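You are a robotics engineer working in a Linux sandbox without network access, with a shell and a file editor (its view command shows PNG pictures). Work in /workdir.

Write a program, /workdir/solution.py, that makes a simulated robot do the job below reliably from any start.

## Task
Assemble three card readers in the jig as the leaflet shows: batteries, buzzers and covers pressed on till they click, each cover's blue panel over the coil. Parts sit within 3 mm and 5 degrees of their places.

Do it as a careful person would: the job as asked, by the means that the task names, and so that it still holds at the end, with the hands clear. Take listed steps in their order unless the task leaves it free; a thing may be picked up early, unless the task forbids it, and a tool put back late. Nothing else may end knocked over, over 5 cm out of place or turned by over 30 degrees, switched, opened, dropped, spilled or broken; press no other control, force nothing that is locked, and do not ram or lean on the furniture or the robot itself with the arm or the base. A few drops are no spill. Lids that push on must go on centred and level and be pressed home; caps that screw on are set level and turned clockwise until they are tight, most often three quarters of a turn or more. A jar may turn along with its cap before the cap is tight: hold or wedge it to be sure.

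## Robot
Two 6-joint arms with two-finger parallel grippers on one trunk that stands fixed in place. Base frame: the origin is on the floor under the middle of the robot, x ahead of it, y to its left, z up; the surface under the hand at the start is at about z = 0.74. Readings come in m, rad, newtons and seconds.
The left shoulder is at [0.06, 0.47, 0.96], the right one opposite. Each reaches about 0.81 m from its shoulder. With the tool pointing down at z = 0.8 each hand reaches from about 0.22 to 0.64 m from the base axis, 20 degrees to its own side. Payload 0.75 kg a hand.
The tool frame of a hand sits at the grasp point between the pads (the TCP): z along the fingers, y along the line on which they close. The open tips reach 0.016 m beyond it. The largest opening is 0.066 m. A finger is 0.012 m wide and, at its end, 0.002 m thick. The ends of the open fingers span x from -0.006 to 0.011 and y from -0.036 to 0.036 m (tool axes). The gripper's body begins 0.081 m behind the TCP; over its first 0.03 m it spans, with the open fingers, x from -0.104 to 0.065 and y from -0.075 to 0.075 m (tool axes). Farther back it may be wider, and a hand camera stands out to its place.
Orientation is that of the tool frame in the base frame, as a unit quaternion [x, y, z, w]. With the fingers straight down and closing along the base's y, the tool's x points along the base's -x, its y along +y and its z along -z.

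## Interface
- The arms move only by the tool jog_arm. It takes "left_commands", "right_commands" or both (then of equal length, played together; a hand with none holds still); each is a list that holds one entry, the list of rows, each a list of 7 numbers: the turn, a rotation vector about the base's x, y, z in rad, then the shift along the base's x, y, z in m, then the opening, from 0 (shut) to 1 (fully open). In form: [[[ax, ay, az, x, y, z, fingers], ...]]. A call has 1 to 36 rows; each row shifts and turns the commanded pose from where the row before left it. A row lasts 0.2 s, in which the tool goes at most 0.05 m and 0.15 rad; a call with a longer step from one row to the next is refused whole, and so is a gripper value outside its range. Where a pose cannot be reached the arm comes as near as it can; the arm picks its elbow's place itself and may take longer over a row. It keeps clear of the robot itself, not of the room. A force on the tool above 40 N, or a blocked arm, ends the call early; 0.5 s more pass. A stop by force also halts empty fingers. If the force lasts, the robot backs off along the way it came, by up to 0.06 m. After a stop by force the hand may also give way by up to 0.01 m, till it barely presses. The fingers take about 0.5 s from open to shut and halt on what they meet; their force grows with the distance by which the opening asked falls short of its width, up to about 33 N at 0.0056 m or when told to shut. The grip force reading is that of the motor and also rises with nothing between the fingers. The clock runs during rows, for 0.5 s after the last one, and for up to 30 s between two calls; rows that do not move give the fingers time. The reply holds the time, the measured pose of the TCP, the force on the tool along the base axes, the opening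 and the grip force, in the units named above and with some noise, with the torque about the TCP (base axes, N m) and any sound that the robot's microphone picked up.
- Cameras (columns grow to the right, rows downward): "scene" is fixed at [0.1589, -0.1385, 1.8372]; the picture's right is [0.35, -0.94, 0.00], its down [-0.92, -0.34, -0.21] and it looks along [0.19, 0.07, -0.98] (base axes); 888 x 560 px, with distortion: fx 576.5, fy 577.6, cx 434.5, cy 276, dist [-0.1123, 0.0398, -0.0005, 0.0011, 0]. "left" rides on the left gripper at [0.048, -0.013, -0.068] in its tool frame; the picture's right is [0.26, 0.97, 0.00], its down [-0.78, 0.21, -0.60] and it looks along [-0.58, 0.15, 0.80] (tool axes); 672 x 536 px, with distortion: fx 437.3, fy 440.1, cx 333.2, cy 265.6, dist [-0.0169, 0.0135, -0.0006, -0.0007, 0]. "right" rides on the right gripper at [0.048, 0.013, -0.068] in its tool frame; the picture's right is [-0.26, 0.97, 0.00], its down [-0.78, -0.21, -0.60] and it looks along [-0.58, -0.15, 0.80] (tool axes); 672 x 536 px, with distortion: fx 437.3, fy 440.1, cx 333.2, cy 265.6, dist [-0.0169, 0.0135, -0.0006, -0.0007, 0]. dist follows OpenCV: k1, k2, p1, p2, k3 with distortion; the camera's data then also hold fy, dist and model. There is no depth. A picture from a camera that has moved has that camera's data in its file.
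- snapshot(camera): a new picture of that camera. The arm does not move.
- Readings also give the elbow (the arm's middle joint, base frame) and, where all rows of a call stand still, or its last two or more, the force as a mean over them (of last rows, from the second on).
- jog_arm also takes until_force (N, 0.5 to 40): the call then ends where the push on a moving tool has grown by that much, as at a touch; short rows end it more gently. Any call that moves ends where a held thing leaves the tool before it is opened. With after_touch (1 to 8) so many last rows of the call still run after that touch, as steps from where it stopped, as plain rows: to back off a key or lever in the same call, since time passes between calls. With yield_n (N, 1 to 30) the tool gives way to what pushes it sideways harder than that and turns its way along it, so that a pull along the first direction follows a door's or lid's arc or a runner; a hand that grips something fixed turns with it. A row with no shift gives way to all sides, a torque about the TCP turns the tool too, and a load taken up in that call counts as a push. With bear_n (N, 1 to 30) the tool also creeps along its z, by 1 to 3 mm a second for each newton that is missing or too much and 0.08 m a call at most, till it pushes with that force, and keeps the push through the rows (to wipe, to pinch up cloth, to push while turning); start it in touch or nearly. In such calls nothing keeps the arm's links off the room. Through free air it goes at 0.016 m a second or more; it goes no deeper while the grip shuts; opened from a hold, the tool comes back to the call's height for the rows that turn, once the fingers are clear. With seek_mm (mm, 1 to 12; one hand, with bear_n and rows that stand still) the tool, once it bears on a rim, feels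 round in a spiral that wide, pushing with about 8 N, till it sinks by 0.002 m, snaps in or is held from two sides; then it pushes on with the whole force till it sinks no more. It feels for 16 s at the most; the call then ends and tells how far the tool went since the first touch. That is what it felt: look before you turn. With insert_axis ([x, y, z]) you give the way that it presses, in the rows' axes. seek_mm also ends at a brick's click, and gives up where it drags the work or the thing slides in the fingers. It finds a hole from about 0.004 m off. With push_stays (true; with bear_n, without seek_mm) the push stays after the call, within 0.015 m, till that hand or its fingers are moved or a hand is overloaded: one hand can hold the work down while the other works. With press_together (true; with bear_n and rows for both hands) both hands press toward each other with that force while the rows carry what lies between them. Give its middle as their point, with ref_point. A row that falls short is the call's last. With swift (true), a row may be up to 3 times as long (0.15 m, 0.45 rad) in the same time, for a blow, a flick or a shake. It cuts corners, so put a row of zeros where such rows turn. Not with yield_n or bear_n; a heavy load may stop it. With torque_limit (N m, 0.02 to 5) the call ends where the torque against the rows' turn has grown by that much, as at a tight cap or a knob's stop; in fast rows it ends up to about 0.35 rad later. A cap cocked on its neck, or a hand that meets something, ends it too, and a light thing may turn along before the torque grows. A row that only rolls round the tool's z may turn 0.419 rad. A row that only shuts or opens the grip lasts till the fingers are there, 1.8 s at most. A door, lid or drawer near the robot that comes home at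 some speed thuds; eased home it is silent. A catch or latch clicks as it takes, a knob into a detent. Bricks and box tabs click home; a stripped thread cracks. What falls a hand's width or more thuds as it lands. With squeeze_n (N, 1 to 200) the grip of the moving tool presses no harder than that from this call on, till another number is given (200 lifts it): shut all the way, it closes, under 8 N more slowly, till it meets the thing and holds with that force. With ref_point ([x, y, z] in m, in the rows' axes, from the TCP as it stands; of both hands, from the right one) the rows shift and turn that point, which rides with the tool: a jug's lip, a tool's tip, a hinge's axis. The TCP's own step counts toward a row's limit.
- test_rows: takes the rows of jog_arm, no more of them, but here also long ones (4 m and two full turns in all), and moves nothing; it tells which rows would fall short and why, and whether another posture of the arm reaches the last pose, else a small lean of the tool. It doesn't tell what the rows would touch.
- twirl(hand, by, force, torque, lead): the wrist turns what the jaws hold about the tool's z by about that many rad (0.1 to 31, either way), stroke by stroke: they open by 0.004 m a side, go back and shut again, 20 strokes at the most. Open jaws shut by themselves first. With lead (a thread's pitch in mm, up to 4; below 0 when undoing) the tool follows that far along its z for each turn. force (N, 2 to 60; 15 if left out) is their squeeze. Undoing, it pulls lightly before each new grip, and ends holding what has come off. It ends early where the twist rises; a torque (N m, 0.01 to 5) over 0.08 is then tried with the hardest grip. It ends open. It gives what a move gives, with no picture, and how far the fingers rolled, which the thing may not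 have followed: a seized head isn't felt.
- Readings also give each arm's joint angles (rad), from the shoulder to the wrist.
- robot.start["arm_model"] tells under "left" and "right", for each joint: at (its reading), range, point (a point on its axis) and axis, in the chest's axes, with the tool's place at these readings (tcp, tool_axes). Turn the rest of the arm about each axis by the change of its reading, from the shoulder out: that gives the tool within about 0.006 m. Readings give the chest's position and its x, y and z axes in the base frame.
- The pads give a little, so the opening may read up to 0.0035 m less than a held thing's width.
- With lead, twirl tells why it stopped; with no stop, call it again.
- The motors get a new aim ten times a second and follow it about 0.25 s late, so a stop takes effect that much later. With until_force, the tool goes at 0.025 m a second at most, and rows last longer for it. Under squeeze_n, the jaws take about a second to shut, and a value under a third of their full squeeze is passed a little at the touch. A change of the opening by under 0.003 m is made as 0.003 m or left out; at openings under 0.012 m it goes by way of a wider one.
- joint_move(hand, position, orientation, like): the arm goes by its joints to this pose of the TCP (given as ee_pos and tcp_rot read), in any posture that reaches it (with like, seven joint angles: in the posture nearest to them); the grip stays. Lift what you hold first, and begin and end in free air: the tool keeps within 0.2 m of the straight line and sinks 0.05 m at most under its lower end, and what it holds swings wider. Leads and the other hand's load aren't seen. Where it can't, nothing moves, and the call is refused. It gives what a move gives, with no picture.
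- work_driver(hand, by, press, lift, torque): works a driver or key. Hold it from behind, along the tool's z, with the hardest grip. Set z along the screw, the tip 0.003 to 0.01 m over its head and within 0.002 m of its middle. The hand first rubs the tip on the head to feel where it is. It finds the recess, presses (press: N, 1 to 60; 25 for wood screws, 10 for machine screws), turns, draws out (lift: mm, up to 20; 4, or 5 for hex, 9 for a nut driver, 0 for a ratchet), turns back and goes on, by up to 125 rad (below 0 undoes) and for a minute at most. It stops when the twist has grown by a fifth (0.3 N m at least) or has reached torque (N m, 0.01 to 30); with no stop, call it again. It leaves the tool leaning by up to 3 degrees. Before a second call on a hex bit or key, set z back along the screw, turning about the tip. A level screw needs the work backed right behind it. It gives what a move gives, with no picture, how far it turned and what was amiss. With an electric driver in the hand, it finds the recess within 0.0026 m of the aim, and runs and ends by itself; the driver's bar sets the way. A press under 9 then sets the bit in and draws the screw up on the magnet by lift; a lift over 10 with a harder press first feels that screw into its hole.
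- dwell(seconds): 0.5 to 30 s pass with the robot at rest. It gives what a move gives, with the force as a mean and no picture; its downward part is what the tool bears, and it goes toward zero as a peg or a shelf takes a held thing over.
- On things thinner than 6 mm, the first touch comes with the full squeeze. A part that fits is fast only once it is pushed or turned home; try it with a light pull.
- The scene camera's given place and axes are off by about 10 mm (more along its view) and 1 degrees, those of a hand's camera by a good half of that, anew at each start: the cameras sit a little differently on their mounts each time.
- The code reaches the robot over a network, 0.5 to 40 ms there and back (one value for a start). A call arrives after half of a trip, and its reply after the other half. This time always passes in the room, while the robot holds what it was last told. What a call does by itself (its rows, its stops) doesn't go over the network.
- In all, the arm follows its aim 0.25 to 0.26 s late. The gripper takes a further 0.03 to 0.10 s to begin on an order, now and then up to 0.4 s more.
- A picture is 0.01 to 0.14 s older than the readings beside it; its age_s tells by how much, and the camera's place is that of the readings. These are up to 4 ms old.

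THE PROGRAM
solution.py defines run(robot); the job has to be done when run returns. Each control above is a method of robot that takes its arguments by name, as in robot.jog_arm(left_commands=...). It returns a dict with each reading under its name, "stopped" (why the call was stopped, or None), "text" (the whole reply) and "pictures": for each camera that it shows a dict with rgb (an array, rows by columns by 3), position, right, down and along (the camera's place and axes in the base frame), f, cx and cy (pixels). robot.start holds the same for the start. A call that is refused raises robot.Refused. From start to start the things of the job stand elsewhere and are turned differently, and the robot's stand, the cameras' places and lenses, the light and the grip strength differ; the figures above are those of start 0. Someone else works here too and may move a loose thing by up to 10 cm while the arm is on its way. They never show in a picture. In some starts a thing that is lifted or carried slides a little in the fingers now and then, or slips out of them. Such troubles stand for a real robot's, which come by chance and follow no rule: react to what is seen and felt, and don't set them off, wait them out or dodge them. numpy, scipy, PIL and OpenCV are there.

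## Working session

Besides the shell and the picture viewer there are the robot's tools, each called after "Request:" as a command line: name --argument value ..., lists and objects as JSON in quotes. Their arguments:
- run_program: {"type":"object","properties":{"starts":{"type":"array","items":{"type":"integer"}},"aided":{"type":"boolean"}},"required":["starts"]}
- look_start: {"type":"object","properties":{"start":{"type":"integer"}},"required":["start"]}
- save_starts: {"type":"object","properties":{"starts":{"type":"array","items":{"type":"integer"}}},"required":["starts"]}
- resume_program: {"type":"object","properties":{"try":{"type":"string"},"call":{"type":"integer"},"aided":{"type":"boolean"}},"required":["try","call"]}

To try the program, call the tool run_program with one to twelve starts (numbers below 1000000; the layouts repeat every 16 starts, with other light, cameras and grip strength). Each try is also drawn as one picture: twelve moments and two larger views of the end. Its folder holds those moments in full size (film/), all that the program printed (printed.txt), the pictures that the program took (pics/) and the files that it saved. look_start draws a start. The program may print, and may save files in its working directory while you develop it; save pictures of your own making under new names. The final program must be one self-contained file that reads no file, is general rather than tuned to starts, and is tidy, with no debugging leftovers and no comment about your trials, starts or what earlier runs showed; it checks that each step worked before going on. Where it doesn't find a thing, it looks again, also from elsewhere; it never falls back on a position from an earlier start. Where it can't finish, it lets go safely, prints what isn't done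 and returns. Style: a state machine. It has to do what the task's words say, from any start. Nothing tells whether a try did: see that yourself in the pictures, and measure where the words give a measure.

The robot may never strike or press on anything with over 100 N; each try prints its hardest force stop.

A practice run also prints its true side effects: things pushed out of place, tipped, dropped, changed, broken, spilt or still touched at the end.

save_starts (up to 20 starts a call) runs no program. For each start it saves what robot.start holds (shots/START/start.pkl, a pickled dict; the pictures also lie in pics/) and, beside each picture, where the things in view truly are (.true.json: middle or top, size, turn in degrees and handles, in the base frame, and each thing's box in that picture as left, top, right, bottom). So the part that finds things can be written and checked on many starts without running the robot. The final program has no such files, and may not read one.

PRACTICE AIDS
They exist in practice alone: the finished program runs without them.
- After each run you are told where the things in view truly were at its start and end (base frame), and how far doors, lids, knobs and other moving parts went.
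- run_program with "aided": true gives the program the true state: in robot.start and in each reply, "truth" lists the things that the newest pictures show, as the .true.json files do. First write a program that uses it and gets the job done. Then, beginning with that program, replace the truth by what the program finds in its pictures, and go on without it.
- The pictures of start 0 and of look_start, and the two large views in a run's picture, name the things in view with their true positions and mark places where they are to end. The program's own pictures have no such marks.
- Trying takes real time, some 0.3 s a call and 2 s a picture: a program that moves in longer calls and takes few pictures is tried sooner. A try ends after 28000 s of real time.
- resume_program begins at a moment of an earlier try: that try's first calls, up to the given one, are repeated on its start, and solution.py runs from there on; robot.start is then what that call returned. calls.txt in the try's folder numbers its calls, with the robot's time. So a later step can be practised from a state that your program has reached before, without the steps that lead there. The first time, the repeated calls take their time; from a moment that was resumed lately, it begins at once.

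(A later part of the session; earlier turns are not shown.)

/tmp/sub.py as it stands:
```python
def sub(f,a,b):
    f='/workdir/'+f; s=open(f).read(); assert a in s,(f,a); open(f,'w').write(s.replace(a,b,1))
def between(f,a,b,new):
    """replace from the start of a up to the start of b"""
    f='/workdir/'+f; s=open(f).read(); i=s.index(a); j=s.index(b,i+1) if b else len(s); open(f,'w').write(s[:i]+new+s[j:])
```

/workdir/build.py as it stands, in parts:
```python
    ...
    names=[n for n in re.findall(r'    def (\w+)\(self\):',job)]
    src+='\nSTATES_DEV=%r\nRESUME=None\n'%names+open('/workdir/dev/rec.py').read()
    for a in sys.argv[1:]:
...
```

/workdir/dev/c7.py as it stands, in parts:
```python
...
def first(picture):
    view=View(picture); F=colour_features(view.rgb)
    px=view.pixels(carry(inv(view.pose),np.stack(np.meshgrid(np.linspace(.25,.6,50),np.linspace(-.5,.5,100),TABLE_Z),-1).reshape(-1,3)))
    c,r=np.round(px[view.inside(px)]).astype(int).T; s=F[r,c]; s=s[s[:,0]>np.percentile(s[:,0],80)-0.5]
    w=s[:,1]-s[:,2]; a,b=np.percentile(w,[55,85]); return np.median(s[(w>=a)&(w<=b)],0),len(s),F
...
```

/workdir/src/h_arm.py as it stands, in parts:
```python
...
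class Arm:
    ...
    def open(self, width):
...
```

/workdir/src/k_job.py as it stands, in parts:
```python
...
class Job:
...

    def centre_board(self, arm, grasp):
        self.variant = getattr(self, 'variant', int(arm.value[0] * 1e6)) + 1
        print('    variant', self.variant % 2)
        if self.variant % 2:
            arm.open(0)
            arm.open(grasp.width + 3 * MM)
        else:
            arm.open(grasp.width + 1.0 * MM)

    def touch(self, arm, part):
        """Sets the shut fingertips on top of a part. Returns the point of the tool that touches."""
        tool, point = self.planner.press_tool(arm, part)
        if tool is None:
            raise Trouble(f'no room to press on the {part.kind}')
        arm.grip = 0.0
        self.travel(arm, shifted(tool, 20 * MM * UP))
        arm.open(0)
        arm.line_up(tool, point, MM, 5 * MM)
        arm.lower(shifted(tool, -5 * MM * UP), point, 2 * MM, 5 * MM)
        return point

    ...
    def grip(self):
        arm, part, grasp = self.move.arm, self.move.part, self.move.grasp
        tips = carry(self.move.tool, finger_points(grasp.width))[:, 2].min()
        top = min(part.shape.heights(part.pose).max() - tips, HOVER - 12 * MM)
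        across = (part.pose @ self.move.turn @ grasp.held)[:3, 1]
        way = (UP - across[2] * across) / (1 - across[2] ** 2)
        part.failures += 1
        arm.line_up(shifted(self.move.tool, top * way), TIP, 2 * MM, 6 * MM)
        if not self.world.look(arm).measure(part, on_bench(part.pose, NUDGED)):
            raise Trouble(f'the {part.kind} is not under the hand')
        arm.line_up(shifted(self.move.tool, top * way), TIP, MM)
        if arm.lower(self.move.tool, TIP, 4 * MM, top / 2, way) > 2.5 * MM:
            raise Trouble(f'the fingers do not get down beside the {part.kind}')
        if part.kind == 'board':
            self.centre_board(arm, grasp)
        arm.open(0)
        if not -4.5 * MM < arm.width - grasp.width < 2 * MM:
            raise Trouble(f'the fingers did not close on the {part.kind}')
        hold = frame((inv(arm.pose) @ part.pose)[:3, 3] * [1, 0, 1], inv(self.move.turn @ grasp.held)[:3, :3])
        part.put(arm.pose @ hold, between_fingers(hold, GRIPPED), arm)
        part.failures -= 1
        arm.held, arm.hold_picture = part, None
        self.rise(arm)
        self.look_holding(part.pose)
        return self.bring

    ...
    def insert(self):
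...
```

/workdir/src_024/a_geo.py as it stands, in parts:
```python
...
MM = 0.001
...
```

```bash
cd /workdir; cat src/i_world.py
```

```text
# ------------------------------------------------------------------- world

READERS = 3
ORDER = ('chassis', 'board', 'battery', 'buzzer', 'cover')
AREA_LOW, AREA_HIGH = np.array([0.17, -0.76]), np.array([0.78, 0.76])
MAP_CELL = 5 * MM
FOAM_HEIGHT = 11 * MM
CLOSE = 0.19
PLAIN = 0.1
LEAFLET_FOUND = 20 * MM
SYMMETRY = {'jig': 1, 'chassis': 1, 'board': 1, 'battery': 2, 'buzzer': 24, 'cover': 1}
ANYWHERE = spread_of((1000, 1000, 1.5), (0.2, 0.2, 60))
LYING = spread_of((40, 40, 0.3), (0.2, 0.2, 30))
FALLEN = spread_of(20, 20)
NUDGED = spread_of((5, 5, 0.1), (0.1, 0.1, 6))
STEADY = spread_of(0.5, 0.5)
GRIPPED = spread_of((1, 0.4, 1), (1, 2, 1))
SLIPPED = spread_of((3, 0.4, 3), (1, 5, 1))


def between_fingers(hold, spread):
    """The covariance, in a held part's own frame, of a spread given at the fingertips in the tool's axes."""
    rates = adjoint(inv(hold) @ frame(TIP))
    return rates @ variance(spread) @ rates.T


def on_bench(pose, spread):
    """The covariance, in a lying part's own frame, of a spread given in level axes."""
    rates = adjoint(frame(rotation=pose[:3, :3].T))
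    return rates @ variance(spread) @ rates.T


def lookalikes(kind, fallen):
    """The poses in which a part may lie, in the frame of a guess at it."""
    turns = [(0, 0, 0)] + [(0, 0, 180)] * (kind in ('chassis', 'board'))
    if fallen and kind == 'battery':
        turns += [(0, 90, 0), (90, 0, 0), (90, 0, 60), (90, 0, 120)]
    if fallen and kind == 'buzzer':
        turns += [(0, 90, yaw) for yaw in range(0, 180, 30)]
    turns = Rotation.from_euler('xyz', turns, degrees=True).as_matrix()
    return [SHAPES[kind].resting(turn) if turn[2, 2] < 0.5 else frame(rotation=turn) for turn in turns]


class World:
    """What the robot knows: its arms, the things that it has seen, and where the bench is bare."""

    def __init__(self, robot):
        self.robot, self.belief = robot, Belief()
        self.arms = [Arm(robot, name, self.belief) for name in ('left', 'right')]
        self.cells = np.dstack(np.meshgrid(*(np.arange(a, b, MAP_CELL) for a, b in zip(AREA_LOW, AREA_HIGH))))
        self.jig = Thing(self.belief, 'jig', frame([*(AREA_LOW + AREA_HIGH) / 2, TABLE_Z]), ANYWHERE)
        self.leaflet = Thing(self.belief, 'leaflet', self.behind_jig(), ANYWHERE)
        self.things, self.lost, self.oriented = [self.jig, self.leaflet], [], False
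        self.bare, self.unseen = np.zeros(self.cells.shape[:2], bool), np.zeros(self.cells.shape[:2])

    def start_anew(self):
        """Forgets what lies on the bench, and what was learnt of the jig's place and of the arms' errors."""
        for thing in [thing for thing in self.things if thing.loose]:
            self.forget(thing)
        for arm in self.arms:
            arm.forget_errors()
        self.jig.put(frame([*self.jig.pose[:2, 3], TABLE_Z], rot_z(-90 * DEG)), ANYWHERE)
        self.guess_leaflet()
        self.lost, self.bare[:], self.unseen[:] = [], False, np.abs(self.cells[..., 0] - 0.47) < 0.27

    def bench(self):
        """The corners of the area in which the parts lie."""
        middle = self.jig.pose[1, 3]
        return np.maximum(AREA_LOW, [0, middle - 0.57]), np.minimum(AREA_HIGH, [1, middle + 0.57])

    def within(self, low, high):
        return ((self.cells > low) & (self.cells < high)).all(-1)

    def clarity(self, eye, stride=1):
        """How likely a part on each cell of the map is to be found from here."""
        distances = np.hypot(norm(self.cells[::stride, ::stride] - eye[:2]), eye[2] - TABLE_Z)
        return np.clip((0.56 - distances) / 0.2, 0, 0.9)

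    def loose(self, kind):
        return [thing for thing in self.things if thing.kind == kind and thing.loose]

    def missing(self):
        return [kind for kind in ORDER if sum(thing.kind == kind for thing in self.things) < READERS]

    def places_lost(self, kind):
        """Where the parts of a kind that are missing were last."""
        return [place[:2] for lost, place in self.lost if lost == kind and kind in self.missing()]

    def behind_jig(self, shift=0.0):
        """The pose of the leaflet if it stands so far to the right of the jig's middle."""
        return levelled(self.jig.pose) @ frame([shift, 0.165, TABLE_Z - self.jig.pose[2, 3]])

    def guess_leaflet(self):
        self.leaflet.put(self.behind_jig(), spread_of((35, 14, 0.5), (0.7, 0.2, 3)))

    def leaflet_shifts(self):
        """How far to the right the leaflet may stand, given where the bench has shown bare."""
        x, y, _ = carry(inv(self.behind_jig()), np.insert(self.cells[self.bare], 2, TABLE_Z, axis=1)).T
        shifts = np.arange(-0.14, 0.141, 0.004)
        covered = (np.abs(x[np.abs(y + 0.025) < 0.015] - shifts[:, None]) < SHAPES['leaflet'].high[0]).sum(1)
        return shifts[covered < covered.min() + 12]

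    def wonder(self, place, radius):
        """Makes the bench round a place worth a look."""
        self.unseen[norm(self.cells - place[:2]) < radius] = 0.06 / radius ** 2

    def forget(self, thing):
        """Drops a thing that is not where it was."""
        self.wonder(thing.middle, 0.12)
        self.bare[norm(self.cells - thing.middle[:2]) < 0.12] = False
        self.lost.append((thing.kind, thing.middle))
        self.things.remove(thing)
        self.belief.forget(thing)

    def double_of(self, kind, middle, but=None):
        return any(thing is not but and thing.kind == kind and norm(thing.middle - middle) < 8 * MM
                   for thing in self.things)

    def tidy(self):
        """Drops the things that were found twice, and the notes on lost ones that have turned up."""
        for thing in self.things[::-1]:
            if thing.loose and self.double_of(thing.kind, thing.middle, thing):
                self.things.remove(thing)
                self.belief.forget(thing)
        self.lost = [(kind, place) for kind, place in self.lost if kind in self.missing()]

    def overlaps(self, kind, pose):
        """Whether a part at this pose would take up much of the room of a thing that is known."""
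        shape = SHAPES[kind]
        for thing in self.things:
            if isinstance(thing.parent, Arm) or thing is self.leaflet:
                continue
            between = inv(thing.pose) @ pose
            for a, b, way in ((shape, thing.shape, between), (thing.shape, shape, inv(between))):
                points = carry(way, a.middle + (a.high - a.low) * np.c_[rect(-0.3, 0.3, -0.3, 0.3), np.zeros(4)])
                inside = (points > b.low - [0, 0, 0.02]) & (points < b.high + [0, 0, 0.005])
                if inside.all(1).any():
                    return True
        return False

    def look(self, arm):
        if arm.still < 2:
            arm.jog([], rest=2 - arm.still)
        return Sight(self, arm, self.robot.snapshot(camera=arm.name)['pictures'][arm.name])


class Sight:
    """One picture of a hand's camera, and what it adds to the belief."""

    def __init__(self, world, arm, picture):
        self.world, self.belief, self.arm, self.view = world, world.belief, arm, View(picture)
        self.features = colour_features(self.view.rgb)
        arm.bench_colour = bench_colour(self.features, arm.bench_colour)
        self.view.chances = colour_chances(self.features, arm.bench_colour)
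        self.fingers = fingers_shape(arm.width + (1.5 * MM if arm.held else 0))
        if not arm.calibrated and arm.width > 0.06:
            fit = fit_fingers(self.view, self.fingers, inv(arm.camera.value))
            if fit.quality > 0.6:
                self.belief.fuse([(arm.camera, -adjoint(arm.camera.value))], fit.information, fit.pull,
                                 spread_of(0.25, 0.25))
                arm.calibrated = True
        self.view.pose = arm.camera.pose
        self.seen = set()

    def in_camera(self, pose):
        return inv(self.arm.camera.pose) @ pose

    def shows(self, thing):
        x, y, z = carry(inv(self.arm.camera.pose), thing.middle)
        reach = 1.3 * thing.shape.radius
        return z + reach > 0.02 and abs(x) < 0.8 * z + reach and abs(y) < 0.63 * z + reach

    def scene(self, thing):
        """The fingers and the things that may hide this one or lie behind it."""
        eye = self.arm.camera.pose[:3, 3]

        def cone(other):
            distance = norm(other.middle - eye)
            return (other.middle - eye) / distance, np.arcsin(min(other.shape.radius / distance, 1))

        way, angle = cone(thing)
        scene = [(self.fingers, inv(self.arm.camera.value))]
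        for other in self.world.things:
            other_way, other_angle = cone(other)
            if other is not thing and np.arccos(min(way @ other_way, 1)) < angle + other_angle:
                scene.append((other.shape, self.in_camera(other.pose)))
        return scene

    def rates(self, thing):
        pose = thing.pose
        return thing.links(pose) + [(member, -block) for member, block in self.arm.camera.links(pose)]

    def fit(self, thing, spread=STEADY):
        """Fits a thing's shape where it is believed to be, allowing for this much more than the belief's doubt."""
        prior = self.belief.doubt(self.rates(thing)) + variance(spread) + variance(STEADY)
        return fit_shape(self.view, thing.shape, self.scene(thing), self.in_camera(thing.pose), prior)

    def accept(self, thing, fit):
        floor = SHAPE_ERROR * (15 if thing.kind == 'leaflet' else 1)
        self.belief.fuse(self.rates(thing), fit.information, fit.pull, floor)
        self.view.pose = self.arm.camera.pose
        self.seen.add(thing)

    def colours(self, thing, pose=None):
        return colour_check(self.view, thing.shape, self.scene(thing),
                            self.in_camera(thing.pose) if pose is None else pose)

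    def measure(self, thing, spread=None, margin=0.03):
        """Sharpens the belief with a thing that shows where it should or, within `spread`, where it has got to."""
        fit = self.fit(thing)
        if spread is not None and fit and (fit.quality < 0.72 or fit.surprise > 9):
            wider = self.fit(thing, spread)
            if wider.merit > max(fit.merit + margin, 0.55):
                self.belief.loosen(thing, spread)
                fit = wider
        if fit is None or fit.merit < 0.44 or self.colours(thing, fit.pose)[1] < 0.25:
            return False
        self.accept(thing, fit)
        return True

    def check_hold(self):
        """Measures the held part anew, unless it looks as it did when it was last measured. False if that fails."""
        arm, part = self.arm, self.arm.held
        light = np.log(cv2.GaussianBlur(self.view.rgb.sum(2, dtype=np.float32), (0, 0), 1.5) + 20)
        slopes, slipped = np.dstack(np.gradient(light)), between_fingers(part.value, SLIPPED)
        if arm.hold_picture:
            mask, before = arm.hold_picture
            if unit(before.ravel()) @ unit(slopes[mask].ravel()) > 0.6:
                return True
            self.belief.loosen(part, slipped)
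        if not self.measure(part, slipped * (6 if arm.hold_picture else 1), margin=0.1):
            return self.colours(part)[1] > (0.8 if arm.hold_picture else 0.5)
        mask = fill_shape(np.zeros(light.shape, np.uint8), part.shape, self.in_camera(part.pose), self.view.pixels)
        mask = cv2.erode(mask, np.ones((9, 9), np.uint8)) * self.unhidden([]) > 0
        arm.hold_picture = mask, slopes[mask]
        return True

    def review(self, centre=None, radius=1.0):
        """Measures the things around a place, and forgets the loose ones that are plainly not there."""
        eye = self.arm.camera.pose[:3, 3]
        for thing in sorted(self.world.things, key=lambda t: (t.loose, -t.shape.radius / norm(t.middle - eye))):
            far = centre is not None and norm((thing.middle - centre)[:2]) > radius + min(thing.shape.radius, 0.06)
            if far or thing in self.seen or isinstance(thing.parent, Arm) or not self.shows(thing):
                continue
            if thing is self.world.leaflet and thing.doubt > LEAFLET_FOUND:
                continue
            if thing.loose:
                self.belief.loosen(thing, on_bench(thing.pose, 0.04 * NUDGED))
            if self.colours(thing)[0] < (0.2 if thing.kind in ORDER else 0.03):
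                continue
            if self.measure(thing, on_bench(thing.pose, NUDGED) if thing.loose else None):
                self.check_top(thing)
            elif thing.loose:
                share, agreement = self.colours(thing)
                if share > 0.6 and (agreement < 0.3 or norm(thing.middle - eye) < CLOSE):
                    self.world.forget(thing)
        return self

    def mottle(self, part, pose):
        """How much fine pattern shows on the top of a part at this pose; NaN if that face is not in plain view."""
        pose, reach = self.in_camera(pose), np.outer(part.shape.high[:2], np.linspace(-0.5, 0.5, 17))
        points = carry(pose, np.stack(np.meshgrid(*reach, part.shape.high[2]), -1).reshape(-1, 3))
        pixels, hidden = self.view.pixels(points), first_hits(self.scene(part), unit(points))[0] < norm(points) - MM
        if hidden.any() or not self.view.inside(pixels).all() or unit(points.mean(0)) @ pose[:3, 2] > -0.3:
            return np.nan
        columns, rows = np.round(pixels).astype(int).T
        patch = self.features[rows, columns].reshape(17, 17, 3)
        return np.percentile(norm(patch - cv2.blur(patch, (9, 9))), 93)

    def check_top(self, part):
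        """Only its print or its dot tells the top of a small part from its underside."""
        if part.loose and part.kind in SMALL and norm(part.middle - self.view.pose[:3, 3]) < CLOSE:
            over = part.pose @ part.shape.turned(rot_y(np.pi))
            if self.mottle(part, part.pose) < PLAIN or self.mottle(part, over) > 2 * PLAIN:
                part.fallen |= not part.tumbled
                part.put(over, spread_of(2, 3))

    def unhidden(self, things):
        """A mask of the picture without the fingers and these things."""
        mask = fill_shape(np.zeros(self.view.rgb.shape[:2], np.uint8), self.fingers, inv(self.arm.camera.value),
                          self.view.pixels)
        for thing in things:
            if self.shows(thing):
                fill_shape(mask, thing.shape, self.in_camera(thing.pose), self.view.pixels)
        return 1 - cv2.dilate(mask, np.ones((7, 7), np.uint8)).astype(np.float32)

    def find_jig(self):
        """Finds the jig by its colours, however far off the belief is. False unless most of it shows."""
        jig, self.view.clear = self.world.jig, self.unhidden([])
        poses = candidates(self.view, 'jig', AREA_LOW, AREA_HIGH, frame([0, 0, TABLE_Z]), ('table',), 0.15)
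        if not poses:
            return False
        plain = colour_check(self.view, jig.shape, self.scene(jig)[:1], self.in_camera(poses[0]))[0] > 0.6
        information = np.diag(spread_of((8, 8, 99), (99, 99, 4)) ** -2) * (1 if plain else 0.02)
        self.belief.fuse(self.rates(jig), information, information @ six_of(inv(jig.pose) @ poses[0]))
        self.world.guess_leaflet()
        self.view.pose = self.arm.camera.pose
        if plain and not self.measure(jig):
            raise Trouble('the jig is not where its colours show')
        return plain

    def discover(self, centre=None, radius=0.42):
        """Finds things that are not known yet around a place, and notes where the bench is bare."""
        world = self.world
        centre = self.view.pose[:3, 3] if centre is None else centre
        for kind in SMALL:
            self.discover_fallen(kind)
        self.view.clear = self.unhidden([self.arm.held] if self.arm.held else [])
        low, high = np.clip([centre[:2] - radius, centre[:2] + radius], *world.bench())
        for kind in ('cover', 'chassis', 'board', 'battery', 'buzzer'):
            rest = frame([0, 0, TABLE_Z + FOAM_HEIGHT * (kind == 'board')])
            grounds = ('black', 'table') if kind == 'board' else ('table',)
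            for pose in candidates(self.view, kind, low, high, rest, grounds, 0.22):
                if not world.overlaps(kind, pose):
                    self.examine_lying(kind, pose)
        plan = Plan(self.view, AREA_LOW, AREA_HIGH, TABLE_Z, MAP_CELL)
        clear = world.clarity(self.view.pose[:3, 3]) * world.within(*world.bench())
        world.bare |= (plan.chance(['table']) > 0) & (clear > 0.3)
        shown = cv2.erode(plan.shown.astype(np.uint8), np.ones((7, 7), np.uint8))
        world.unseen *= 1 - clear * shown * world.within(low, high)
        for kind in ('cover', 'chassis', 'board'):
            self.discover_fallen(kind)
        return self

    def discover_fallen(self, kind):
        """Finds a lost part that may lie askew, and on top of other things."""
        world, places = self.world, np.array(self.world.places_lost(kind))
        if len(places) == 0:
            return None
        low, high = np.clip([places.min(0) - 0.15, places.max(0) + 0.15], *world.bench())
        self.view.clear = self.unhidden([thing for thing in world.things
                                         if thing is self.arm.held or thing.kind == kind and kind in SMALL])
        poses = candidates(self.view, kind, low, high, frame([0, 0, TABLE_Z + 0.018]), (), 0.2)
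        return next(filter(None, (self.examine_fallen(kind, pose) for pose in poses[:6])), None)

    def reconsider(self, part):
        """Finds a fallen part anew from close by, where its sides look less alike. Returns the better guess, if any."""
        guess = self.fit(part, spread_of(4, 10))
        self.world.forget(part)
        found = self.review(part.middle, 0.1).discover_fallen(part.kind)
        if guess and (found is None or guess.merit > self.fit(found).merit):
            if found:
                self.world.forget(found)
            found = self.examine(part.kind, self.view.pose @ guess.pose, FALLEN, variance(STEADY))
            if found:
                self.check_top(found)
        return found

    def examine_fallen(self, kind, pose):
        """Moves a guess along the line of sight till it rests on what lies there, and examines it."""
        shape, scene = SHAPES[kind], [(thing.shape, self.in_camera(thing.pose)) for thing in self.world.things]
        foot = np.stack(np.meshgrid(*np.outer(shape.high[:2], np.linspace(-0.8, 0.8, 12)), 0), -1).reshape(-1, 3)
        rays = unit(carry(self.in_camera(pose), foot))
        heights = carry(self.view.pose, rays * np.minimum(first_hits(scene, rays)[0], 9)[:, None])[:, 2]
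        ray = carry(pose, shape.middle) - self.view.pose[:3, 3]
        ray /= min(ray[2], -0.01)
        pose = shifted(pose, (np.clip(np.percentile(heights, 85), TABLE_Z, TABLE_Z + 0.05) - pose[2, 3]) * ray)
        uneven = np.clip(np.ptp(np.maximum(heights, TABLE_Z)) / 0.01, 0.2 if kind in SMALL else 1, 1)
        along = np.r_[8 * MM * uneven * ray @ pose[:3, :3], 0, 0, 0]
        near = spread_of((4, 4, 4 * uneven), (11 * uneven, 11 * uneven, 11))
        part = self.examine(kind, pose, FALLEN, variance(near) + np.outer(along, along), True)
        if part:
            part.fallen = True
            self.check_top(part)
        return part

    def examine_lying(self, kind, pose):
        if kind in SMALL and self.world.places_lost(kind):
            return self.examine_fallen(kind, pose)
        lying = LYING + spread_of((0, 0, 7 * (kind == 'board')), 0)
        sideways = 2 + 10 * norm(pose[:3, 3] - self.view.pose[:3, 3])
        return self.examine(kind, pose, lying, variance(np.minimum(lying, spread_of((sideways, sideways, 7), 6))))

    def examine(self, kind, pose, spread, near, fallen=False):
        """Keeps and returns a guess at a thing if the picture's edges bear it out within the covariance `near`."""
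        trials, level = [], np.outer(*[[0, 0, 1, 1, 1, 0]] * 2)
        for turn in lookalikes(kind, fallen):
            thing, rates = Thing(self.belief, kind, pose @ turn, spread), adjoint(inv(turn))
            prior = rates @ near @ rates.T + self.belief.doubt(self.rates(thing)[1:]) * level + variance(STEADY)
            fit = fit_shape(self.view, thing.shape, self.scene(thing), self.in_camera(thing.pose), prior)
            if fit and fit.merit > 0.6:
                share, agreement = self.colours(thing, fit.pose)
                middle = carry(self.view.pose @ fit.pose, thing.shape.middle)
                sunk = fallen and thing.shape.heights(self.view.pose @ fit.pose).min() < TABLE_Z - 6 * MM
                if share > 0.4 and agreement > 0.45 and not sunk and not self.world.double_of(kind, middle):
                    trials.append((fit.merit - 15 * carry(turn, thing.shape.middle)[2], thing.value, fit))
            self.belief.forget(thing)
        if not trials:
            return None
        _, pose, fit = max(trials, key=lambda trial: trial[0])
        thing = Thing(self.belief, kind, pose, spread)
        self.accept(thing, fit)
        self.world.things.append(thing)
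        return thing
```

```bash
cd /workdir; export OMP_NUM_THREADS=1 OPENBLAS_NUM_THREADS=1; cat > /tmp/e.py <<'EOF'
import sys; sys.path.insert(0,'/workdir/dev')
from sub import *
between('src/k_job.py','    def centre_board','    def touch','')
sub('src/k_job.py',"""        if part.kind == 'board':
            self.centre_board(arm, grasp)
""","""        if part.kind == 'board':
            # Closing in two steps keeps a board from riding up the finger that meets it first.
            arm.open(grasp.width + MM)
""")
EOF
python3 /tmp/e.py; python3 build.py; cat src/j_plan.py
```

```text
built 2619 lines


# ---------------------------------------------------------------- planning

HOVER = 35 * MM
JIG_TO_WALL = 0.238
STAGING_COST, RESCUE_COST, DRAGGING_COST = 6.0, 20.0, 25.0
ROOMY, TIGHT = 1.5 * MM, 0.5 * MM

# Where a part is gripped, in mm: (yaw of the hand, width) pairs, places along it, lowest tip, rolls in degrees.
GRIPS = {
    'chassis': (((90, 54), (270, 54)), (0, -20, 20), 1.4, (0, -5, 5)),
    'board': (((90, 42), (270, 42)), (-3, -7, 2), 0.3, (0,)),
    'battery': (((90, 18), (0, 32)), (0,), 7.0, (0, -10, 10)),
    'buzzer': (((0, 16),), (0,), 7.0, (0,)),
    'cover': (((90, 54), (270, 54)), (0, -20, 20), 6.0, (0, -6, 6, -12, 12)),
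}
AWKWARD_GRIPS = {
    'chassis': (((90, 54), (270, 54)), (0, -15, 15, -30, 30, -42, 42), 3.0, (0, -10, 10)),
    'board': (((90, 42), (270, 42), (0, 56), (180, 56)), (-3, -12, -21, 5), 1.2, (0, -10, 10, -20, 20)),
    'battery': (((90, 18), (0, 32)), (0, -4, 4), 7.0, (0, -10, 10)),
    'buzzer': (((0, 16),), (0,), 7.0, (0, -10, 10)),
    'cover': (((90, 54), (270, 54)), (0, -15, 15, -30, 30, -42, 42), 11.0, (0, -10, 10)),
}
PRESS_POINTS = {'chassis': (0, 10, 11.9), 'board': (0, -4, 4.4), 'battery': (0, 0, 14), 'buzzer': (0, 0, 14),
                'cover': (0, 0, 21)}


def rim_points(outline, z, spacing):
    """Points round a polygon at a height, all in mm, as metres."""
    runs = [np.linspace(a, b, int(norm(b - a) / spacing) + 2)[:-1] for a, b in zip(outline, np.roll(outline, -1, 0))]
    points = np.vstack(runs)
    return np.c_[points, np.full(len(points), z)] * MM


def finger_points(opening):
    half = np.vstack([rim_points(finger_section(opening / MM, back), 16 - back, 3 + back / 4)
                      for back in (0, 2, 4, 7, 10, 14, 19, 25, 32, 40, 50, 62)])
    return np.vstack([half, half * [1, -1, 1]])


BODY_POINTS = np.vstack([rim_points(rect(-30, 65, -75, 75), -81, 10), rim_points(rect(-102, -30, -25, 25), -95, 10),
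                         rim_points(rect(-111, 65, -25, 25), -117, 12), rim_points(rect(-45, 65, -75, 75), -125, 15),
                         rim_points(circle(0, 0, 55, 12), -200, 40)])
HAND_CORNERS = np.vstack([rim_points(rect(-2, 9, -35, 35), 16, 99), BODY_POINTS])
HAND_CORNERS = HAND_CORNERS[ConvexHull(HAND_CORNERS).vertices]


def hull_points(shape):
    outline = rect(shape.low[0], shape.high[0], shape.low[1], shape.high[1]) / MM
    return np.vstack([rim_points(outline, z / MM, 8) for z in (shape.low[2], shape.high[2])])


def view_cost(tools):
    """Leaning hands and grazing views are both worse."""
    lean = np.arccos(np.clip(-tools[..., 2, 2], -1, 1))
    slant = np.arccos(np.clip(0.47 * tools[..., 2, 0] - 0.88 * tools[..., 2, 2], -1, 1))
    return (lean / (35 * DEG)) ** 2 + (np.maximum(slant - 45 * DEG, 0) / (18 * DEG)) ** 2


class Grasp:
    """The tool's pose in a part's frame as the fingers close, and once the part has settled between them."""

    def __init__(self, yaw, pitch, roll, width, along, lowest):
        def placed(rotation):
            pose = frame(rotation=rotation)
            tips = carry(pose, finger_points(width))[:, 2].min()
            place = along * np.abs([np.cos(yaw), np.sin(yaw)])
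            return frame(np.r_[place - carry(pose, TIP - 2 * MM * UP)[:2], lowest - tips], rotation)

        self.pose, self.held, self.width = placed(hand_down(yaw, pitch, roll)), placed(hand_down(yaw, pitch)), width
        self.oddness = (roll / (5 * DEG)) ** 2 + (along / 0.016) ** 2 + 0.3 * (width < 0.02)
        self.cost = view_cost(self.held) + self.oddness


def grasps_of(sides, places, lowest, rolls):
    return [Grasp(yaw * DEG, pitch * DEG, roll * DEG, width * MM, along * MM, lowest * MM)
            for yaw, width in sides for pitch in range(-40, 51, 5) for roll in rolls for along in places]


def tilts_of(kind):
    """Level and slightly tilted poses in which a part can be let go in its seat, each with its cost."""
    tilts = [(0.0, np.eye(4))]
    for turn in np.array([[2, 0, 0], [4, 0, 0], [0, 3, 0], [0, 6, 0]]) * DEG:
        lift = np.abs(turn) @ SHAPES[kind].high[[1, 0, 2]]
        if lift < 2.3 * MM:
            tilts += [(1.5 + 0.8 * (lift / MM) ** 2, frame(lift * UP, spin(way * turn))) for way in (1, -1)]
    return sorted(tilts, key=lambda tilt: tilt[0])


def rests_of(kind, axis):
    """Poses in which a part can be let go on the bench, turned about one of its axes, each with its cost."""
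    angles = (0, 12, -12, 24, -24, 90, -90, 102, -102, 114, -114, 180) if kind in SMALL else (0,)
    return [(12 * round(abs(angle) / 90) + (wrap(angle, 90) / 17) ** 2, SHAPES[kind].resting(spin(angle * DEG * axis)))
            for angle in angles]


def lookouts_of(arm):
    """Poses high over the near half of the bench."""
    poses = [frame([x, y * arm.side, z], hand_down(yaw * DEG, pitch * DEG))
             for x in (0.22, 0.29, 0.36, 0.43) for y in np.arange(0.06, 0.6, 0.1)
             for z, pitch in ((1.0, -24), (0.95, -12), (0.95, 0), (0.95, 12)) for yaw in (-60, 0, 60)]
    return [pose for pose in poses if arm.reaches(pose, -0.1) and carry(pose, BODY_POINTS)[:, 0].max() < 0.55]


class Move:
    """Takes a part to a seat or, with none, to a spot on the bench; with no grasp, by dragging it.

    `rest` is the part's pose on the spot, `lie` its pose in the seat as it is let go."""

    def __init__(self, cost, arm, part, grasp=None, turn=None, seat=None, spot=None, rest=np.eye(4)):
        self.cost, self.arm, self.part, self.grasp, self.turn = cost, arm, part, grasp, turn
        self.seat, self.spot, self.rest, self.lie = seat, spot, rest, None

    @property
    def tool(self):
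        return self.part.pose @ self.turn @ self.grasp.pose


class Planner:
    def __init__(self, world):
        self.world = world
        self.grasps = {kind: grasps_of(*grips) for kind, grips in GRIPS.items()}
        self.turns = {kind: np.array([frame(rotation=rot_z(2 * np.pi * k / count)) for k in range(count)])
                      for kind, count in SYMMETRY.items()}
        self.tilts = {kind: tilts_of(kind) for kind in GRIPS}
        self.fingers, self.setbacks = {}, []
        self.lookouts = [(arm, pose) for arm in world.arms for pose in lookouts_of(arm)]

    def room(self, points):
        """How far each point is from the robot's platform, the bases of its arms and the wall behind the bench."""
        x, y, z = np.moveaxis(points, -1, 0)
        platform = np.maximum(x - 0.18, z - 0.835)
        bases = np.maximum(np.hypot(x - 0.06, np.abs(y) - 0.47) - 0.13, z - 1)
        wall = JIG_TO_WALL - carry(inv(levelled(self.world.jig.pose)), points)[..., 1]
        return np.minimum(np.minimum(platform, bases), wall)

    def gap(self, points, skip=()):
        """The least distance of some points from the known things, up to 2 cm."""
        gap, low, high = 0.02, points.min(0), points.max(0)
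        for thing in self.world.things:
            if thing not in skip and not isinstance(thing.parent, Arm):
                pose = thing.pose
                middle = carry(pose, thing.shape.middle)
                margin = 0.006 + min(thing.doubt, 0.03) if thing.kind == 'leaflet' else 0
                if norm(middle - np.clip(middle, low, high)) < thing.shape.radius + 0.02 + margin:
                    gap = min(gap, thing.shape.distance(carry(inv(pose), points), 0.02 + margin) - margin)
        return gap

    def finger_gap(self, tool, opening, skip=()):
        key = round(opening / MM)
        if key not in self.fingers:
            self.fingers[key] = finger_points(key * MM)
        return self.gap(carry(tool, self.fingers[key]), skip)

    def body_gap(self, tool, skip=()):
        points = carry(tool, BODY_POINTS)
        return min(self.gap(points, skip), points[:, 2].min() - TABLE_Z)

    def opening(self, tool, width, skip, margin=ROOMY):
        """The widest useful opening at which the hand fits round a part on the bench, or None."""
        if self.body_gap(tool, skip) < 6 * MM or self.room(carry(tool, HAND_CORNERS)).min() < 8 * MM:
            return None
        for spare in (12, 8, 5):
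            opening = min(width + spare * MM, WIDEST)
            gap = self.finger_gap(tool, opening, skip)
            if gap > ROOMY:
                break
        return opening if gap > margin else None

    def grip_opening(self, tool, width, part, margin=ROOMY):
        """The same for a hand that is to come straight down round a part, which may lie askew."""
        tips = carry(tool, TIP + np.outer([-1, 1], [0, width / 2 + 6 * MM, 0]))
        fits = tips[:, 2].min() > TABLE_Z - 2 * MM and abs(tool[2, 1]) < np.sin(25 * DEG)
        return self.opening(tool, width, [part], margin) if fits else None

    def fits_seat(self, tool, width, skip, margin=0.4 * MM):
        return self.body_gap(tool, skip) > 3.6 * MM + margin and all(
            self.finger_gap(tool, width + spare, skip) > margin for spare in (0, 4 * MM))

    def release_opening(self, arm, width):
        """How far the fingers can open from the part that they hold."""
        openings = [min(width + spare * MM, WIDEST) for spare in (12, 8, 6)]
        return next((opening for opening in openings if self.finger_gap(arm.pose, opening) > MM), width + 4 * MM)

    def strain(self, arm, tools):
        """How near the arm is to its limits, or to where it had trouble, at these poses; infinite where it cannot work."""
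        joints, above = arm.solve(tools), tools.copy()
        above[..., 2, 3] += HOVER
        room = self.room(HAND_CORNERS @ tools[..., :3, :3].swapaxes(-1, -2) + tools[..., None, :3, 3]).min(-1)
        _, shoulder, elbow, _, pitch, roll = np.moveaxis(joints, -1, 0)
        excess = [3 * (shoulder - 1.1), 0.9 - elbow, 3 * (0.65 - elbow), elbow - 2.35, 0.6 - pitch, pitch - 1.9,
                  np.abs(roll) - 2.6, 20 * (0.035 - room)]
        strain = ((np.maximum(excess, 0) / 0.25) ** 2).sum(0)
        for pose in [pose for hand, pose in self.setbacks if hand is arm]:
            turned = 3 - (tools[..., :3, :3] * pose[:3, :3]).sum((-1, -2))
            strain = strain + 1.5 * np.exp(-(norm(tools[..., :2, 3] - pose[:2, 3]) / 0.04) ** 2 - turned / 0.07)
        return np.where(arm.reaches(tools) & arm.reaches(above) & (room > 0.012), strain, np.inf)

    def options(self, arm, kind, pose, held, fits):
        """For each grasp the cost and the best of the part's like turns, with the part at this pose."""
        grasps, turns = self.grasps[kind], self.turns[kind]
        tools = pose @ turns[:, None] @ np.array([grasp.held if held else grasp.pose for grasp in grasps])
        strains = self.strain(arm, tools)
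        costs, best = np.full(len(grasps), np.inf), np.zeros(len(grasps), int)
        for g in np.flatnonzero(np.isfinite(strains).any(0)):
            for t in np.argsort(strains[:, g]):
                if np.isfinite(strains[t, g]) and fits(tools[t, g], grasps[g].width):
                    costs[g], best[g] = strains[t, g], t
                    break
        return costs, best

    def spots(self, part):
        """Poses for a part on the bench as [place, yaw], how cramped each is, and where each small part is in the way."""
        world = self.world
        free = world.bare.astype(np.uint8)
        movable = [thing for thing in world.things if thing.loose and thing.kind in ('battery', 'buzzer')] + [part]
        for thing in sorted(world.things, key=lambda thing: thing not in movable):
            covered = fill_shape(np.zeros_like(free), thing.shape, thing.pose,
                                 lambda points: (points[:, :2] - AREA_LOW) / MAP_CELL)
            if thing not in movable:
                free[covered > 0] = 0
            elif thing.pose[2, 3] < TABLE_Z + 2 * MM:
                free[cv2.dilate(covered, np.ones((5, 5), np.uint8)) > 0] = 1
        room = cv2.distanceTransform(np.pad(free, 1), cv2.DIST_L2, 5)[1:-1, 1:-1] * MAP_CELL
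        half = part.shape.high[:2]
        places = world.cells[::2, ::2][room[::2, ::2] > half[0] + 0.01]
        poses = np.array([frame([0, 0, TABLE_Z], rot_z(yaw)) for yaw in np.arange(24) * 15 * DEG])
        poses = np.repeat(poses[None], len(places), 0)
        poses[..., :2, 3] = places[:, None]
        outline = rim_points(rect(*np.outer(half / MM, [-1, 1]).ravel()), 0, 12)
        points = poses[..., None, :2, 3] + outline[:, :2] @ poses[..., :2, :2].swapaxes(-1, -2)
        cells = np.clip(np.round((points - AREA_LOW) / MAP_CELL).astype(int), 0, np.array(room.shape[::-1]) - 1)
        room, blocked = room[cells[..., 1], cells[..., 0]].min(-1), {}
        for thing in movable:
            if thing is not part:
                local = ((thing.middle[:2] - poses[..., :2, 3])[..., None, :] @ poses[..., :2, :2])[..., 0, :]
                gap = norm(np.maximum(np.abs(local) - half, 0)) - norm(thing.shape.high[:2])
                blocked[thing] = gap < 0.008
                room = np.where(blocked[thing], room, np.minimum(room, gap + 0.006))
        return poses, np.where(room > 0.011, (np.maximum(0.028 - room, 0) / 0.012) ** 2, np.inf), blocked

    def via_spots(self, kind, poses, usable, ends):
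        """The cheapest grasp between each spot and one end of a journey: its cost, arm and number."""
        grasps, count = self.grasps[kind], SYMMETRY[kind]
        best = np.full(usable.shape + (3,), np.inf)
        for a, (arm, costs) in enumerate(zip(self.world.arms, ends)):
            near = usable & (norm(poses[..., :3, 3] - arm.kinematics.shoulder) < 0.8)
            leans = {}
            for g in np.argsort(costs)[:np.isfinite(costs).sum()]:
                leans.setdefault(tuple(np.round(grasps[g].held[:3, :3].ravel(), 3)), g)
            for g in leans.values():
                cost = np.full(usable.shape, np.inf)
                cost[near] = costs[g] + self.strain(arm, poses[near] @ grasps[g].held)
                cost = np.tile(cost.reshape(len(cost), count, -1).min(1), count)
                better = cost < best[..., 0]
                best[better] = np.c_[cost[better], np.tile([a, g], (better.sum(), 1))]
        return best

    def picks(self, part):
        return [self.options(arm, part.kind, part.pose, False,
                             lambda *hand: not part.tumbled and self.grip_opening(*hand, part))
                for arm in self.world.arms]

    def drops(self, seat, parts):
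        """For each arm and each grasp the cost of putting a part into a seat."""
        own = np.array([grasp.cost for grasp in self.grasps[seat.kind]])
        costs = np.full((len(self.world.arms), len(own)), np.inf)
        for cost, tilt in self.tilts[seat.kind]:
            if costs.min() > 2 * cost:
                costs = np.minimum(costs, [cost + own + self.options(
                    arm, seat.kind, seat.pose @ tilt, True, lambda *hand: self.fits_seat(*hand, parts))[0]
                    for arm in self.world.arms])
        return costs

    def next_move(self, parts, seats):
        """The cheapest way to bring one of these parts to one of these seats, or nearer to it."""
        kind, arms = parts[0].kind, self.world.arms
        grasps, turns = self.grasps[kind], self.turns[kind]
        picks = {part: self.picks(part) for part in parts}
        drops = {seat: self.drops(seat, parts) for seat in seats}
        moves = []
        for part in parts:
            for seat in seats:
                for arm, (costs, best), drop in zip(arms, picks[part], drops[seat]):
                    g = np.argmin(costs + drop)
                    moves.append(Move(costs[g] + drop[g] + 2 * part.failures, arm, part, grasps[g], turns[best[g]], seat))
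        if min(move.cost for move in moves) > STAGING_COST:
            for part in parts:
                moves += self.to_bench(part, picks[part], np.min(list(drops.values()), 0))
        if min(move.cost for move in moves) == np.inf:
            for part in parts:
                moves += self.to_bench(part, picks[part], liking=self.liking_for_the_middle)
        if min(move.cost for move in moves) > DRAGGING_COST:
            for part in parts:
                if np.min([costs for costs, _ in picks[part]]) > STAGING_COST or not part.level:
                    moves += self.rescues(part) + (self.drags(part) if part.level else [])
        move = min(moves, key=lambda move: move.cost)
        return move if np.isfinite(move.cost) else None

    def liking_for_the_middle(self, part, places):
        distances = norm(places - [0.33, 0])
        return np.where(distances < norm(part.middle[:2] - [0.33, 0]) - 0.05, 10 * distances, np.inf)

    def to_bench(self, part, picks, drops=None, liking=None):
        """A move to a spot from which one of `drops` follows, or to one that is liked; a list of one move or none.

        If a small part lies on the best spot, the move is the one that puts that part aside."""
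        kind, arms, grasps = part.kind, self.world.arms, self.grasps[part.kind]
        poses, total, blocked = self.spots(part)
        total += sum(blocked.values()) * (1e3 if liking else STAGING_COST) + STAGING_COST + 2 * part.failures
        if liking:
            total += liking(part, poses[..., :2, 3])
        if not (total < 1e3).any():
            return []
        own = np.array([grasp.cost for grasp in grasps])
        legs = [self.via_spots(kind, poses, total < 1e3, [costs + 0.6 * own for costs, _ in picks])]
        if drops is not None:
            legs.append(self.via_spots(kind, poses, np.isfinite(legs[0][..., 0]), drops))
        total += sum(leg[..., 0] for leg in legs)
        for index in zip(*np.unravel_index(np.argsort(total, axis=None)[:600], total.shape)):
            if total[index] > 1e3:
                break
            spot, blockers = poses[index], [thing for thing, mask in blocked.items() if mask[index]]
            hands = [leg[index][1:].astype(int) for leg in legs]
            if any(self.best_tool(arms[a], kind, spot, grasps[g].held,
                                  lambda tool: self.opening(tool, grasps[g].width, [part] + blockers)) is None
                   for a, g in hands):
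                continue
            if not blockers:
                a, g = hands[0]
                return [Move(total[index], arms[a], part, grasps[g], self.turns[kind][picks[a][1][g]], spot=spot)]
            moves = self.to_bench(blockers[0], self.picks(blockers[0]), liking=lambda thing, places: np.where(
                norm(places - spot[:2, 3]) > 0.13, 8 * norm(places - thing.middle[:2]), np.inf))
            for move in moves:
                move.cost = total[index]
            return moves
        return []

    def awkward_picks(self, arm, part, grasps):
        """The best way to grip a part that lies anyhow for each slant of the hand on it: cost, grasp and turn."""
        tumbles = [[part.shape.turned(spin(quarter * np.pi / 2 * grasp.held[:3, 1])) for grasp in grasps]
                   for quarter in range(4 if part.kind in SMALL else 1)]
        turns = self.turns[part.kind][:, None, None] @ np.array(tumbles)
        tools = part.pose @ turns @ np.array([grasp.pose for grasp in grasps])
        costs = self.strain(arm, tools) + view_cost(tools) + [0.3 * grasp.oddness for grasp in grasps]
        costs += (np.maximum(np.abs(tools[..., 2, 1]) - np.sin(13 * DEG), 0) / 0.08) ** 2
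        picks = {}
        for t, q, g in zip(*np.unravel_index(np.argsort(costs, axis=None)[:(costs < 30).sum()], costs.shape)):
            slant, grasp = (q, *np.round(grasps[g].held[:3, :3].ravel(), 3)), grasps[g]
            if slant not in picks and self.grip_opening(tools[t, q, g], grasp.width, part, TIGHT):
                tight = self.grip_opening(tools[t, q, g], grasp.width, part) is None
                picks[slant] = costs[t, q, g] + 3 * tight, grasp, turns[t, q, g]
        return picks.values()

    def rescues(self, part):
        """A move that lays an awkward part on open bench, upright or nearer to it; a list of one move or none."""
        poses, cramped, blocked = self.spots(part)
        cramped += 1e3 * sum(blocked.values()) + 5 * norm(poses[..., :2, 3] - [0.35, 0]) + 2 * part.failures
        some = RANDOM.permutation(np.flatnonzero(cramped < 1e3))[:1500]
        poses, cramped, grasps = poses.reshape(-1, 4, 4)[some], cramped.ravel()[some], grasps_of(*AWKWARD_GRIPS[part.kind])
        ways = [(cost + more + view_cost(rest @ turn @ grasp.held), arm, grasp, turn, rest)
                for arm in self.world.arms for cost, grasp, turn in self.awkward_picks(arm, part, grasps)
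                for more, rest in rests_of(part.kind, (turn @ grasp.held)[:3, 1])]
        moves, least = [], 60.0
        for cost, arm, grasp, turn, rest in sorted(ways, key=lambda way: way[0]):
            if cost < least:
                tools = poses @ rest @ turn @ grasp.held
                costs = cost + cramped + self.strain(arm, tools) + (1 + poses[:, 0, :3] @ rest[:3, 2])
                for k in np.argsort(costs)[:min((costs < least).sum(), 20)]:
                    if self.opening(shifted(tools[k], -5 * MM * UP), grasp.width, [part]):
                        moves, least = [Move(RESCUE_COST + costs[k], arm, part, grasp, turn, None, poses[k], rest)], costs[k]
                        break
        return moves

    def drags(self, part):
        """A move that drags a part over the bench to where it is easier to grip; a list of one move or none."""
        poses, total, blocked = self.spots(part)
        shifts = (poses[..., :3, 3] - part.pose[:3, 3]) * [1, 1, 0]
        usable = (poses[..., :3, 0] @ part.pose[:3, 0] > np.cos(8 * DEG)) & (np.abs(norm(shifts) - 0.065) < 0.035)
        own = np.array([grasp.cost for grasp in self.grasps[part.kind]])
        total += self.via_spots(part.kind, poses, usable, [own, own])[..., 0] + 20 * norm(shifts)
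        total[~usable | (sum(blocked.values()) > 0)] = np.inf
        hull, tools = carry(part.pose, hull_points(part.shape)), [self.press_tool(arm, part)[0] for arm in self.world.arms]
        for index in zip(*np.unravel_index(np.argsort(total, axis=None)[:np.isfinite(total).sum()], total.shape)):
            way = np.linspace(0, shifts[index], 5)[1:]
            if self.gap(np.vstack(hull + way[:, None]), [part]) < min(5 * MM, self.gap(hull, [part])):
                continue
            for arm, tool in zip(self.world.arms, tools):
                if tool is not None and all(np.isfinite(self.strain(arm, shifted(tool, shift)))
                                            and self.body_gap(shifted(tool, shift)) > 6 * MM for shift in way):
                    return [Move(DRAGGING_COST + total[index], arm, part, spot=poses[index])]
        return []

    def best_tool(self, arm, kind, pose, hold, fits):
        """The tool's best pose, among a part's like turns, for the part at a pose with the tool at `hold` in it."""
        tools = pose @ self.turns[kind] @ hold
        strains = self.strain(arm, tools) + 0.02 * norm(arm.solve(tools) - arm.joints) + 20 * tools[:, 2, 1] ** 2
        return next((tools[k] for k in np.argsort(strains) if np.isfinite(strains[k]) and fits(tools[k])), None)

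    def seat_tool(self, arm, seat, hold, width, skip=()):
        """The tool's pose that brings a part to its seat, a little tilted if need be."""
        best, least = None, np.inf
        for cost, tilt in self.tilts[seat.kind]:
            tool = None if cost > least else self.best_tool(arm, seat.kind, seat.pose @ tilt, hold,
                                                            lambda tool: self.fits_seat(tool, width, skip, -0.4 * MM))
            if tool is not None and cost + self.strain(arm, tool) < least:
                best, least = tool, cost + self.strain(arm, tool)
        return best

    def spot_for(self, arm, width, rest):
        """A spot on the bench where an arm can put down what it holds."""
        part = arm.held
        poses, costs, blocked = self.spots(part)
        tools = poses @ rest @ inv(part.value)
        costs += self.strain(arm, tools) + 5 * norm(poses[..., :2, 3] - part.middle[:2]) + 1e3 * sum(blocked.values())
        for index in zip(*np.unravel_index(np.argsort(costs, axis=None)[:600], costs.shape)):
            if costs[index] < 1e3 and self.opening(tools[index], width, [part]):
                return poses[index]
        return None

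    def press_tool(self, arm, part):
        """The tool's pose with the shut fingertips on a part, leaning along the arm, and the point that touches."""
        top = carry(part.pose, np.array(PRESS_POINTS[part.kind]) * MM)
        way, tips = top - arm.kinematics.shoulder, rim_points(rect(-1.5, 8.5, -1.6, 1.6), 16, 1)
        options = []
        for pitch in np.arange(0, 61, 5) * DEG:
            for twist in np.arange(-150, 151, 30) * DEG:
                rotation = hand_down(np.arctan2(way[1], way[0]), pitch) @ rot_z(twist)
                heights = tips @ rotation[2]
                point = tips[heights < heights.min() + 0.3 * MM].mean(0)
                tool = frame(top - rotation @ point, rotation)
                cost = 2 * self.strain(arm, tool) + (pitch / (25 * DEG)) ** 2 + 0.3 * abs(twist - arm.joints[5])
                options.append((cost, tool, point))
        for cost, tool, point in sorted(options, key=lambda option: option[0]):
            if np.isfinite(cost) and self.body_gap(tool) > 8 * MM and self.finger_gap(tool, 0, [part]) > 2 * MM:
                return tool, point
        return None, None

    def arm_for(self, part):
        """The arm that reaches the top of a part with the least strain, or None."""
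        tools = {arm: self.press_tool(arm, part)[0] for arm in self.world.arms}
        arms = [arm for arm, tool in tools.items() if tool is not None]
        return min(arms, key=lambda arm: self.strain(arm, tools[arm]), default=None)

    def lookout(self, arms, weights):
        """One of these arms and a pose, not used before, from which the most shows of the map's weighted cells."""
        world, windows = self.world, {}
        rays = np.dstack([*np.meshgrid(np.arange(-20, 21) / 25, np.arange(-16, 17) / 25), np.ones((33, 41))])
        for arm in arms:
            owners = first_hits([(fingers_shape(WIDEST), inv(arm.camera.value))], rays.reshape(-1, 3))[3]
            window = (owners.reshape(33, 41) < 0) & (np.abs(rays) < [0.75, 0.59, 2]).all(-1)
            windows[arm] = cv2.erode(window.astype(np.uint8), np.ones((3, 3), np.uint8))
        weights = (weights * world.within(*world.bench()))[::4, ::4]
        points = np.dstack([world.cells[::4, ::4], np.full(weights.shape, TABLE_Z)])

        def gain(arm, pose):
            camera = pose @ arm.camera.value
            seen = carry(inv(camera), points)
            cells = np.clip(np.round(25 * seen[..., :2] / np.maximum(seen[..., 2:], 0.01)) + [20, 16], 0, [40, 32])
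            shown = windows[arm][cells[..., 1].astype(int), cells[..., 0].astype(int)]
            return (weights * shown * world.clarity(camera[:3, 3], 4)).sum() * (0.6 if arm.parked else 1)

        return self.lookouts.pop(int(np.argmax([gain(arm, pose) if arm in arms else -1 for arm, pose in self.lookouts])))

    def route(self, arm, goal):
        """Joint angles through which an arm reaches a pose, well clear of everything."""
        load = carry(arm.held.value, hull_points(arm.held.shape)) if arm.held else np.zeros((0, 3))
        hand = np.vstack([BODY_POINTS, finger_points(max(arm.width, arm.grip * WIDEST))[::3], load])

        def clearance(joints):
            points = carry(arm.tool(joints), hand)
            return min(self.gap(points), points[:, 2].min() - TABLE_Z - 0.02, self.room(points).min() - 0.005)

        def drawn_in(pose, height, back):
            inward = unit(np.r_[arm.kinematics.shoulder[:2] - pose[:2, 3], 0])
            return shifted(pose, back * inward + max(height - pose[2, 3], 0) * UP)

        start, end = arm.pose, arm.solve(goal)
        needed, routes = min(0.016, clearance(arm.joints), clearance(end)) - 0.002, []
        for rise, back in ((None, 0), (0, 0), (0.025, 0), (0.05, 0.02), (0.07, 0.08), (0.1, 0.16)):
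            height = min(max(start[2, 3], goal[2, 3]), 0.85) + (rise or 0)
            vias = [] if rise is None else [drawn_in(pose, height, back) for pose in (start, goal)]
            knots = [arm.joints] + [np.clip(arm.solve(via), JOINT_LOW, JOINT_HIGH) for via in vias] + [end]
            path = np.vstack([np.linspace(a, b, int(np.abs(b - a).max() / 0.06) + 3) for a, b in zip(knots, knots[1:])])
            routes.append((min(map(clearance, path)), knots[1:]))
            if routes[-1][0] >= needed:
                break
        return max(routes, key=lambda route: route[0])[1]
```

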